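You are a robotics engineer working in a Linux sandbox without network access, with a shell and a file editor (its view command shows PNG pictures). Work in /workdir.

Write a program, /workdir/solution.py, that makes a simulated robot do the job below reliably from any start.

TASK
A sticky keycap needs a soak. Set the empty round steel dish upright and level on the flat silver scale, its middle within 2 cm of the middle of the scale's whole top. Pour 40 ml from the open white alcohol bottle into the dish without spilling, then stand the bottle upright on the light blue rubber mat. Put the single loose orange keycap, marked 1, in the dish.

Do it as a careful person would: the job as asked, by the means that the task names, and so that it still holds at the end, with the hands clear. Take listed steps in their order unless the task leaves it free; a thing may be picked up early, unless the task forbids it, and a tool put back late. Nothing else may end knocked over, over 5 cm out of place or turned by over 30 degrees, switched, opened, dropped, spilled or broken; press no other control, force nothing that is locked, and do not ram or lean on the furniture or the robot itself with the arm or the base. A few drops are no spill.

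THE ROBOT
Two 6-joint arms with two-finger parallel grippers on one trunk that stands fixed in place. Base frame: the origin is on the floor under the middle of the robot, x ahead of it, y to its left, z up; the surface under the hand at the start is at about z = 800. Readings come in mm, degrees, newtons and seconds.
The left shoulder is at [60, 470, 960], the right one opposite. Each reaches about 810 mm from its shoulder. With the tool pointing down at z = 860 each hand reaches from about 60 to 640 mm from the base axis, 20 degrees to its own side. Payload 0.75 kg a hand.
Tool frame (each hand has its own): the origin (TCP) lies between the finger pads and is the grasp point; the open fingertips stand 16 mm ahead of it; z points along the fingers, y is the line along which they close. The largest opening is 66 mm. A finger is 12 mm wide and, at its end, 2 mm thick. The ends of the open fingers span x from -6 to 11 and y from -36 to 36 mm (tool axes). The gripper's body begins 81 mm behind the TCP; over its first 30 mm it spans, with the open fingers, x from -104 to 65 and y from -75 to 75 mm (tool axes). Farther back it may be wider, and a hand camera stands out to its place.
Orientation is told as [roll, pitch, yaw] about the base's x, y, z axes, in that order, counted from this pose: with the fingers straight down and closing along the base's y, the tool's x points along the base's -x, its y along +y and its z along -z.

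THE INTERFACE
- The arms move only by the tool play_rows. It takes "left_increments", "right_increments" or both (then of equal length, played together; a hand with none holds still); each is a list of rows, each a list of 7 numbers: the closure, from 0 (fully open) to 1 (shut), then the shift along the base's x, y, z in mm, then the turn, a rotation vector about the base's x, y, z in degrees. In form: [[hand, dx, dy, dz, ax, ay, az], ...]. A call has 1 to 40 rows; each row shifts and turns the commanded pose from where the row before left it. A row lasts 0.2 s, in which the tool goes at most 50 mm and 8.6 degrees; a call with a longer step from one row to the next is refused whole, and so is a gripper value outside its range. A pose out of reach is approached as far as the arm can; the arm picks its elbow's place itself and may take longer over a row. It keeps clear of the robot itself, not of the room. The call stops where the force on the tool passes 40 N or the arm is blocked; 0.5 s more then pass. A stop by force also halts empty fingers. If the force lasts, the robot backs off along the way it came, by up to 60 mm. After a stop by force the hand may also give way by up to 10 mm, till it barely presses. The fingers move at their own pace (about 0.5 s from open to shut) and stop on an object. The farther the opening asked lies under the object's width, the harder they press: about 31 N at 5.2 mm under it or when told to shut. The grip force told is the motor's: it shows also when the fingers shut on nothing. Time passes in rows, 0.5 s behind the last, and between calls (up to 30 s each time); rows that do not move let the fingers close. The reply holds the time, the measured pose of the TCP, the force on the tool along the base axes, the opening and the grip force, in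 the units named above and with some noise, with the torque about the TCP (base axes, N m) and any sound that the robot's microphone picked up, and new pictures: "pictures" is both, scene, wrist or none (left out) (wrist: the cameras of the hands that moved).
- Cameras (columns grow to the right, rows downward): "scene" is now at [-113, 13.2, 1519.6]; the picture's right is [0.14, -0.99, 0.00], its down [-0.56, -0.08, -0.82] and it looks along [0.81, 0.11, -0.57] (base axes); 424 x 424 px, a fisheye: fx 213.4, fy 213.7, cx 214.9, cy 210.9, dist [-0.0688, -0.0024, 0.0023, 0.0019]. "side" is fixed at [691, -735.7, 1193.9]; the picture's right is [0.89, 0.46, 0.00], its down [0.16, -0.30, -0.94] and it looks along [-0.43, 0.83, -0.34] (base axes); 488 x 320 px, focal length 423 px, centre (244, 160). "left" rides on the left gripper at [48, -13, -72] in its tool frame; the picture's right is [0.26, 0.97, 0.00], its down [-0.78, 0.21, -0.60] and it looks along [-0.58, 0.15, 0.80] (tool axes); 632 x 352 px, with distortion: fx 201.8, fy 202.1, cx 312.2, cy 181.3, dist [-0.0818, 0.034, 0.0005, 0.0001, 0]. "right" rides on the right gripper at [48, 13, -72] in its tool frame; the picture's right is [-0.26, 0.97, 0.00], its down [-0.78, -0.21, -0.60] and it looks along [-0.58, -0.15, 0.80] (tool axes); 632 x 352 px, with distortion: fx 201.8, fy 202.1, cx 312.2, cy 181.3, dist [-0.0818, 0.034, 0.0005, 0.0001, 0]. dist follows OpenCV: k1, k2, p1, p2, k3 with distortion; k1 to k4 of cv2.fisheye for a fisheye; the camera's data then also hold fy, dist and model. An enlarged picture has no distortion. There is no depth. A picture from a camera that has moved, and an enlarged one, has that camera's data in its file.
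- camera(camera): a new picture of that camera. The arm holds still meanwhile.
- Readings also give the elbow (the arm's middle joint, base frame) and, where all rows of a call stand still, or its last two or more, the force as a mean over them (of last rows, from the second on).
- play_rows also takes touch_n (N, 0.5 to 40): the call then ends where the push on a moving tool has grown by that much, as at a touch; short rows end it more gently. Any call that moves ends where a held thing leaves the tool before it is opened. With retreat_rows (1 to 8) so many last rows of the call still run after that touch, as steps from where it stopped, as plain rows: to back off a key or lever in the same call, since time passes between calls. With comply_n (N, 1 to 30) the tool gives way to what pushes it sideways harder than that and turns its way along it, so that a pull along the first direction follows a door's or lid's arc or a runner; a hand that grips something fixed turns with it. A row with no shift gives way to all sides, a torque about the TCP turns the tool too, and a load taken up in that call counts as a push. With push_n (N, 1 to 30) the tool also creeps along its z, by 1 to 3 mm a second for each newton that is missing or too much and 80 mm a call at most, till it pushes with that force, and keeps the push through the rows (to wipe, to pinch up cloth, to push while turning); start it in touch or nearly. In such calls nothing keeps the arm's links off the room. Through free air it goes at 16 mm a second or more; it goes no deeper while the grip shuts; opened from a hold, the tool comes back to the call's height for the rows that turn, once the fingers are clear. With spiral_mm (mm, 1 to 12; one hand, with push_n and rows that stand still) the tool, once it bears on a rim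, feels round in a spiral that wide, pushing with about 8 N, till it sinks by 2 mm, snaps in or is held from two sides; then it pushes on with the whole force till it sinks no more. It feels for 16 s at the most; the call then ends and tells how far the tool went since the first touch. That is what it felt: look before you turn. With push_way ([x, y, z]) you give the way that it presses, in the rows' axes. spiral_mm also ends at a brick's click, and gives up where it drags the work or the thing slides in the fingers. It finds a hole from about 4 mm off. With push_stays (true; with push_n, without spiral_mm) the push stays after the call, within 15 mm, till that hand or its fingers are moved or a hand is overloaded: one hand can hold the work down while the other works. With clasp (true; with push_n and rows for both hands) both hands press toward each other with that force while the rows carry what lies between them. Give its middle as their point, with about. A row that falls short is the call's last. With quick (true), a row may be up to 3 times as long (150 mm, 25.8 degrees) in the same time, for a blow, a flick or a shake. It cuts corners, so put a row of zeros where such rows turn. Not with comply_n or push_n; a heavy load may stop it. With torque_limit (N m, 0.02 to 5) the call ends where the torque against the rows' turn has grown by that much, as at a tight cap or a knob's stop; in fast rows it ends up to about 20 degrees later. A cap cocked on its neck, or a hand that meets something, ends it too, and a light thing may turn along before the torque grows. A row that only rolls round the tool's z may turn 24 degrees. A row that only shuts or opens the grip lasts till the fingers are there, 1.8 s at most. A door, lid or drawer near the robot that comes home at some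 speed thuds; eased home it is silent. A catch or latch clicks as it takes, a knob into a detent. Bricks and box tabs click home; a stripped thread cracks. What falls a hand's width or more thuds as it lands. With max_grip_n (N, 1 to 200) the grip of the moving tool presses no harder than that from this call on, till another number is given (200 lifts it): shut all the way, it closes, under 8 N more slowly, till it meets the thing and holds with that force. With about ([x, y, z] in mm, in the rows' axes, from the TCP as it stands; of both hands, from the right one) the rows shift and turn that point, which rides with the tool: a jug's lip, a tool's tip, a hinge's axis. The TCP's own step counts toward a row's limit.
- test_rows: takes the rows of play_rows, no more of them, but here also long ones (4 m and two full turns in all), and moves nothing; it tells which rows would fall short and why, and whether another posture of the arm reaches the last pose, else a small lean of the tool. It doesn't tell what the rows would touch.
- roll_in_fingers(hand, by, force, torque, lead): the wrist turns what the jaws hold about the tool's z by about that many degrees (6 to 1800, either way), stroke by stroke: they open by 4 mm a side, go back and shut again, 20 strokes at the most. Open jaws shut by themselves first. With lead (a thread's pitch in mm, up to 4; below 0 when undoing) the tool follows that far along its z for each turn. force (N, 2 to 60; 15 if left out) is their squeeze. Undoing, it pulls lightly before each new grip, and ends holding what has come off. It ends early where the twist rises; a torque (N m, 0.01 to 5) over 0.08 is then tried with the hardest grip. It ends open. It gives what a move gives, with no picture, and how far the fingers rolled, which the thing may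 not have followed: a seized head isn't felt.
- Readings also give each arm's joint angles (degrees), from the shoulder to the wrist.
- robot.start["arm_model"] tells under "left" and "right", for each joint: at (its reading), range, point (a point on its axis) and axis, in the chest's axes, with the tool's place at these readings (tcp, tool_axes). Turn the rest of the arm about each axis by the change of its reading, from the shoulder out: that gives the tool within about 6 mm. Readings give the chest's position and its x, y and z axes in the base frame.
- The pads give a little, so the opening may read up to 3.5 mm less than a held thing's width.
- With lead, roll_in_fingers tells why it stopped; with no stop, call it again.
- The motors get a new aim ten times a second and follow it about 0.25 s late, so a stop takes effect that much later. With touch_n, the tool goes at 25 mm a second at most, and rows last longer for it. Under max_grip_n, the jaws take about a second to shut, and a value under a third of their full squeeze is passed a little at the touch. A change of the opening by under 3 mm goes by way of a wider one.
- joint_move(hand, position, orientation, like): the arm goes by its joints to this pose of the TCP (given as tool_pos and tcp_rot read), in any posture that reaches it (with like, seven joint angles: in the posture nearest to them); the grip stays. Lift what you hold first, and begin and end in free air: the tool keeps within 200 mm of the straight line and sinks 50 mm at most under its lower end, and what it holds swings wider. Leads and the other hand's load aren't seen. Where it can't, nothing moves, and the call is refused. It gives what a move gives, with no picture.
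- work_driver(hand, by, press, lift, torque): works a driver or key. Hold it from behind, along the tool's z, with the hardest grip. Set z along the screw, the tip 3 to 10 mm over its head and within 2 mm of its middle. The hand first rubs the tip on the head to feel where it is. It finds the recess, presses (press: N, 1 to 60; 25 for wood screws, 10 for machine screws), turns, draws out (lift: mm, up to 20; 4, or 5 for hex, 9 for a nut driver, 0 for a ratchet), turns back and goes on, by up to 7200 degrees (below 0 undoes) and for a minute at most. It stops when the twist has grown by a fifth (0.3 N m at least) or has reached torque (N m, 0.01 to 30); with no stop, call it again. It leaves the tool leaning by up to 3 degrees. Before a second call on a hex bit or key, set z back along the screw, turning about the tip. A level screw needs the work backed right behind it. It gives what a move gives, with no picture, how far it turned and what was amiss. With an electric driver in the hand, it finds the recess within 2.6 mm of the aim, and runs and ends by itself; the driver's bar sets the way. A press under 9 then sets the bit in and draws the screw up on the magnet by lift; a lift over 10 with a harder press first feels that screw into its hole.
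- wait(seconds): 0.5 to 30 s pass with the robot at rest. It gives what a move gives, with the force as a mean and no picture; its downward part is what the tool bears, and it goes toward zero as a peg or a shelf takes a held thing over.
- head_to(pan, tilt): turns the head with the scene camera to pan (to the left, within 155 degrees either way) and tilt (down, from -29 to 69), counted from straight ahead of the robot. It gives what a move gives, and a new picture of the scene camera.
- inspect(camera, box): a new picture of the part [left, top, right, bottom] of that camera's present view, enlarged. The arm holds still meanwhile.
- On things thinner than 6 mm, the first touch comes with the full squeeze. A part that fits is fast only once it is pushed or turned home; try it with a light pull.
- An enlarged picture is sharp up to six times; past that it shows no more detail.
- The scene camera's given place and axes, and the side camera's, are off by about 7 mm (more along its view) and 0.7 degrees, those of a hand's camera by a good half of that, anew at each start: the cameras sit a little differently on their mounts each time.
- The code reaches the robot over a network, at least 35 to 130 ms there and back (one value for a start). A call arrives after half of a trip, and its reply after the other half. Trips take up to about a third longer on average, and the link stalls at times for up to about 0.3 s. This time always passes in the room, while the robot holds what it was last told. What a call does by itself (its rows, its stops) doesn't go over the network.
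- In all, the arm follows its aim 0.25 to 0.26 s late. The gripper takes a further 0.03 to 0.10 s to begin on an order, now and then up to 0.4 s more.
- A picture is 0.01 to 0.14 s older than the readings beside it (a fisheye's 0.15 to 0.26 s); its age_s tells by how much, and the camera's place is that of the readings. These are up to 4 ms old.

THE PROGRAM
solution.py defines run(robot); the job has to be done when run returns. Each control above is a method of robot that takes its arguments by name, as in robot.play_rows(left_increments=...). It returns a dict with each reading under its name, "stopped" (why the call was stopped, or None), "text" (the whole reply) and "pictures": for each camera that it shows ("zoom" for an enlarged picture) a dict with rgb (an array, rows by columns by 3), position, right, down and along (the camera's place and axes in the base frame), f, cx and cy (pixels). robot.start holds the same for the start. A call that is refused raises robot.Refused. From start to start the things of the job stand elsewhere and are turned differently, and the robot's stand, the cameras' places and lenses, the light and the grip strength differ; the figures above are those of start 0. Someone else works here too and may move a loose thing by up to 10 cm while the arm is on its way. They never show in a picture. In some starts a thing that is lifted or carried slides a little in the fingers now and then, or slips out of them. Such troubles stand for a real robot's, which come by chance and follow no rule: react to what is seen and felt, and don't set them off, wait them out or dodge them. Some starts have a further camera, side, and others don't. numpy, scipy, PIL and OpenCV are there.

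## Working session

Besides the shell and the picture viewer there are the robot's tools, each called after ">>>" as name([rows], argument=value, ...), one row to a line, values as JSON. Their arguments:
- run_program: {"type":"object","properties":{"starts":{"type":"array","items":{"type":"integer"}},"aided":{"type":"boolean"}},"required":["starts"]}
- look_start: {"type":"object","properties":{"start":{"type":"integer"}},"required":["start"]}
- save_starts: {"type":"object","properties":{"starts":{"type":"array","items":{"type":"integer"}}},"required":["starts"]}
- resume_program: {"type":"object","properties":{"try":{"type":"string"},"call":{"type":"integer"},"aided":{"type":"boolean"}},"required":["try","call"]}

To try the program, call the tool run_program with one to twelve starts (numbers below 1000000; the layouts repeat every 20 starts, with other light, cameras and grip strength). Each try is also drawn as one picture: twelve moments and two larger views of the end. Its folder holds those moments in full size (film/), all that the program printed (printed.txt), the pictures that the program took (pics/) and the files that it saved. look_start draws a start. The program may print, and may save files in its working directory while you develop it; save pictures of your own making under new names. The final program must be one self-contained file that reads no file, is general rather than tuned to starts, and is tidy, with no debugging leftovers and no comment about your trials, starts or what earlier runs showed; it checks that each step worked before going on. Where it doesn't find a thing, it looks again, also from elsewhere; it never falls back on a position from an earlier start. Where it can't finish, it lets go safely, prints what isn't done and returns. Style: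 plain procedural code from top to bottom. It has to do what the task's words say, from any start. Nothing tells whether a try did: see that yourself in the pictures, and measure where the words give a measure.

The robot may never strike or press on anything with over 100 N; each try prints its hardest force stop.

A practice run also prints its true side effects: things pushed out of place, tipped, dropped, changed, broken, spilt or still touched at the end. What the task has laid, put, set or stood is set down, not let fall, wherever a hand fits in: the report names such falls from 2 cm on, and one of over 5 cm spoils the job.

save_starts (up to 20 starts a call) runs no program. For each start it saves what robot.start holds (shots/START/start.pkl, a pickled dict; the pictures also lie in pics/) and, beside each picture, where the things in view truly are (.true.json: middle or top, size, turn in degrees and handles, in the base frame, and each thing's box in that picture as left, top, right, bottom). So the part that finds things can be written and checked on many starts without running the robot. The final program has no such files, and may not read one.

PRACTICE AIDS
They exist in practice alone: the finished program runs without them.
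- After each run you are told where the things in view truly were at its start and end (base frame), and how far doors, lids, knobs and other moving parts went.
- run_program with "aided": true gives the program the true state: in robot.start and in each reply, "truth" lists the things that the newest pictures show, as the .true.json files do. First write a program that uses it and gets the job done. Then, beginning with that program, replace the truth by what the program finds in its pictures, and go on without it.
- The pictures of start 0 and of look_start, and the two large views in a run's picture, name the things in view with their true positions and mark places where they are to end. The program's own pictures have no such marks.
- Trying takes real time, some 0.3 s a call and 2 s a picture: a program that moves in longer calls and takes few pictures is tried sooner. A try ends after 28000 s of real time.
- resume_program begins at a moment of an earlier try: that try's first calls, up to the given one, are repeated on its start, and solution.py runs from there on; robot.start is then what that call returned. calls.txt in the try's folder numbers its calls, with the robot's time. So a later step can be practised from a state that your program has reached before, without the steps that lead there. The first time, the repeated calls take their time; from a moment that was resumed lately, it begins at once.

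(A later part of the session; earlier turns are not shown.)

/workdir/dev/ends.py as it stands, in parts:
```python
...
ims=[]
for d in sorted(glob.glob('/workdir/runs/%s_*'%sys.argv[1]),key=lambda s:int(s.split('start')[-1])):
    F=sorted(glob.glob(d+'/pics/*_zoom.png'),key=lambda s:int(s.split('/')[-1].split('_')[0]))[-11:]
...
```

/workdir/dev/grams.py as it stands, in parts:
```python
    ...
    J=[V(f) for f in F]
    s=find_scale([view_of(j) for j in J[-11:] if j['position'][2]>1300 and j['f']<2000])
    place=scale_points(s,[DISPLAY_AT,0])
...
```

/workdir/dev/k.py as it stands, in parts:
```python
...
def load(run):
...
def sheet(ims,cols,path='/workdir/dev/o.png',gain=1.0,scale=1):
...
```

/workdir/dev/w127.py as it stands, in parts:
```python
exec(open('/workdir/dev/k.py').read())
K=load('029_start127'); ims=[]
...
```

```bash
cd /workdir && python3 - <<'EOF'
import glob,json,cv2
for st in (200,206):
    F=sorted(glob.glob(f'/workdir/runs/032_start{st}/pics/*_zoom.png'))
    print(st,[(f.split('/')[-1][:3],round(j['f']),round(j['position'][2]),cv2.imread(f).shape[0]) for f in F[-45:] for j in [json.load(open(f.replace('.png','.json')))]])
EOF
```

```text
200 [('272', 1582, 1493, 424), ('273', 1582, 1493, 424), ('274', 1582, 1493, 424), ('275', 1582, 1493, 424), ('276', 1582, 1493, 424), ('277', 1582, 1493, 424), ('278', 1582, 1493, 424), ('279', 1582, 1493, 424), ('281', 1582, 1493, 424), ('283', 1582, 1493, 424), ('284', 1582, 1493, 424), ('285', 1582, 1493, 424), ('286', 1582, 1493, 424), ('287', 1582, 1493, 424), ('288', 1582, 1493, 424), ('289', 1582, 1493, 424), ('291', 1582, 1493, 424), ('292', 1582, 1493, 424), ('351', 663, 956, 351), ('352', 1271, 1493, 424), ('356', 678, 956, 351), ('357', 1276, 1493, 424), ('365', 846, 1493, 424), ('366', 1093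, 1493, 424), ('367', 1204, 1493, 424), ('368', 1086, 1493, 424), ('369', 835, 1493, 424), ('370', 927, 1493, 424), ('371', 1122, 1493, 424), ('372', 1200, 1493, 424), ('373', 1112, 1493, 424), ('374', 916, 1493, 424), ('375', 1582, 1493, 424), ('381', 1080, 1015, 351), ('434', 846, 1493, 424), ('444', 846, 1493, 424), ('445', 1093, 1493, 424), ('446', 1204, 1493, 424), ('447', 1086, 1493, 424), ('448', 835, 1493, 424), ('449', 927, 1493, 424), ('450', 1122, 1493, 424), ('451', 1200, 1493, 424), ('452', 1112, 1493, 424), ('453', 916, 1493, 424)]
206 [('321', 1582, 1493, 424), ('322', 1582, 1493, 424), ('323', 1582, 1493, 424), ('324', 1582, 1493, 424), ('325', 1582, 1493, 424), ('326', 1582, 1493, 424), ('327', 1582, 1493, 424), ('329', 1582, 1493, 424), ('330', 1582, 1493, 424), ('331', 1582, 1493, 424), ('332', 1582, 1493, 424), ('333', 1582, 1493, 424), ('334', 1582, 1493, 424), ('335', 1582, 1493, 424), ('336', 1582, 1493, 424), ('337', 1582, 1493, 424), ('338', 1582, 1493, 424), ('339', 1582, 1493, 424), ('394', 670, 952, 351), ('395', 1271, 1493, 424), ('399', 671, 952, 351), ('400', 1279, 1493, 424), ('410', 844, 1493, 424), ('411', 1093, 1493, 424), ('412', 1204, 1493, 424), ('413', 1086, 1493, 424), ('414', 833, 1493, 424), ('415', 922, 1493, 424), ('416', 1122, 1493, 424), ('417', 1200, 1493, 424), ('418', 1114, 1493, 424), ('419', 916, 1493, 424), ('420', 1582, 1493, 424), ('426', 1052, 1012, 351), ('479', 845, 1493, 424), ('489', 844, 1493, 424), ('490', 1093, 1493, 424), ('491', 1204, 1493, 424), ('492', 1086, 1493, 424), ('493', 833, 1493, 424), ('494', 922, 1493, 424), ('495', 1122, 1493, 424), ('496', 1200, 1493, 424), ('497', 1114, 1493, 424), ('498', 916, 1493, 424)]
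```

```bash
cd /workdir && cat > dev/grams.py <<'EOF'
exec(open('/workdir/dev/k.py').read())
import json
rows=[]
for run in sys.argv[1:]:
  for d in sorted(glob.glob('/workdir/runs/%s_*'%run),key=lambda s:int(s.split('start')[-1])):
    F=sorted(glob.glob(d+'/pics/*_zoom.png'),key=lambda s:int(s.split('/')[-1].split('_')[0]))
    M=[json.load(open(f.replace('.png','.json'))) for f in F]
    D=[f for f,j in zip(F,M) if j['position'][2]>1300 and j['f']>1450]
    ims=[cv2.imread(f)[...,::-1] for f in (D[0],D[-1])]
    ims=[cv2.resize(np.ascontiguousarray(i[162:262,132:292]),(144,90),interpolation=cv2.INTER_AREA) for i in ims]
    im=np.ascontiguousarray(np.hstack(ims)); cv2.putText(im,d.split('start')[-1],(2,14),0,0.5,(255,0,0),2); rows.append(im)
sheet(rows,4,path='/workdir/dev/grams.png')
EOF
python3 dev/grams.py 032 033
```

```text
(no output)
```

View /workdir/dev/grams.png

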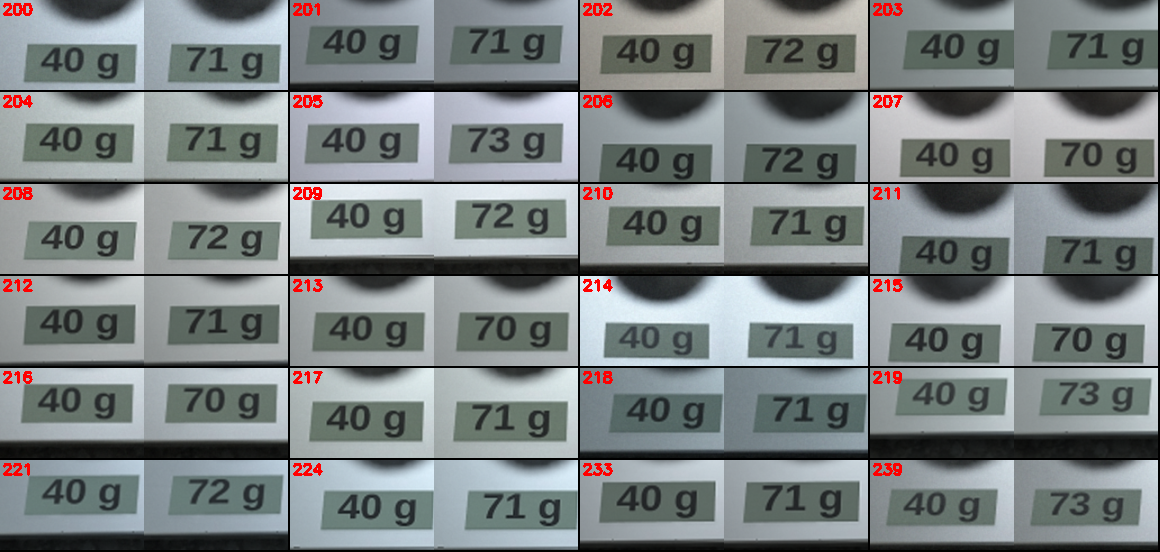

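```bash
cd /workdir && cmp solution.py runs/033_start239/solution.py && cmp solution.py runs/032_start200/solution.py && echo identical; grep -nE "open\(|pickle|imread|imwrite|DBG|truth" solution.py; grep -n "^import\|^from" solution.py; grep -H "Trouble\|Not done" runs/03[23]_*/printed.txt
```

```text
identical
7:import contextlib
8:import itertools
9:import time
10:from types import SimpleNamespace
12:import cv2
13:import numpy as np
14:from scipy.ndimage import map_coordinates
15:from scipy.optimize import least_squares
16:from scipy.spatial.transform import Rotation
runs/032_start201/printed.txt:Trouble: the bottle has slid in the fingers
runs/032_start206/printed.txt:Trouble: the dish was not where it had been seen
runs/032_start210/printed.txt:Trouble: the dish was not where it had been seen
runs/033_start218/printed.txt:Trouble: the dish was not where it had been seen
runs/033_start224/printed.txt:Trouble: the dish was not where it had been seen
```

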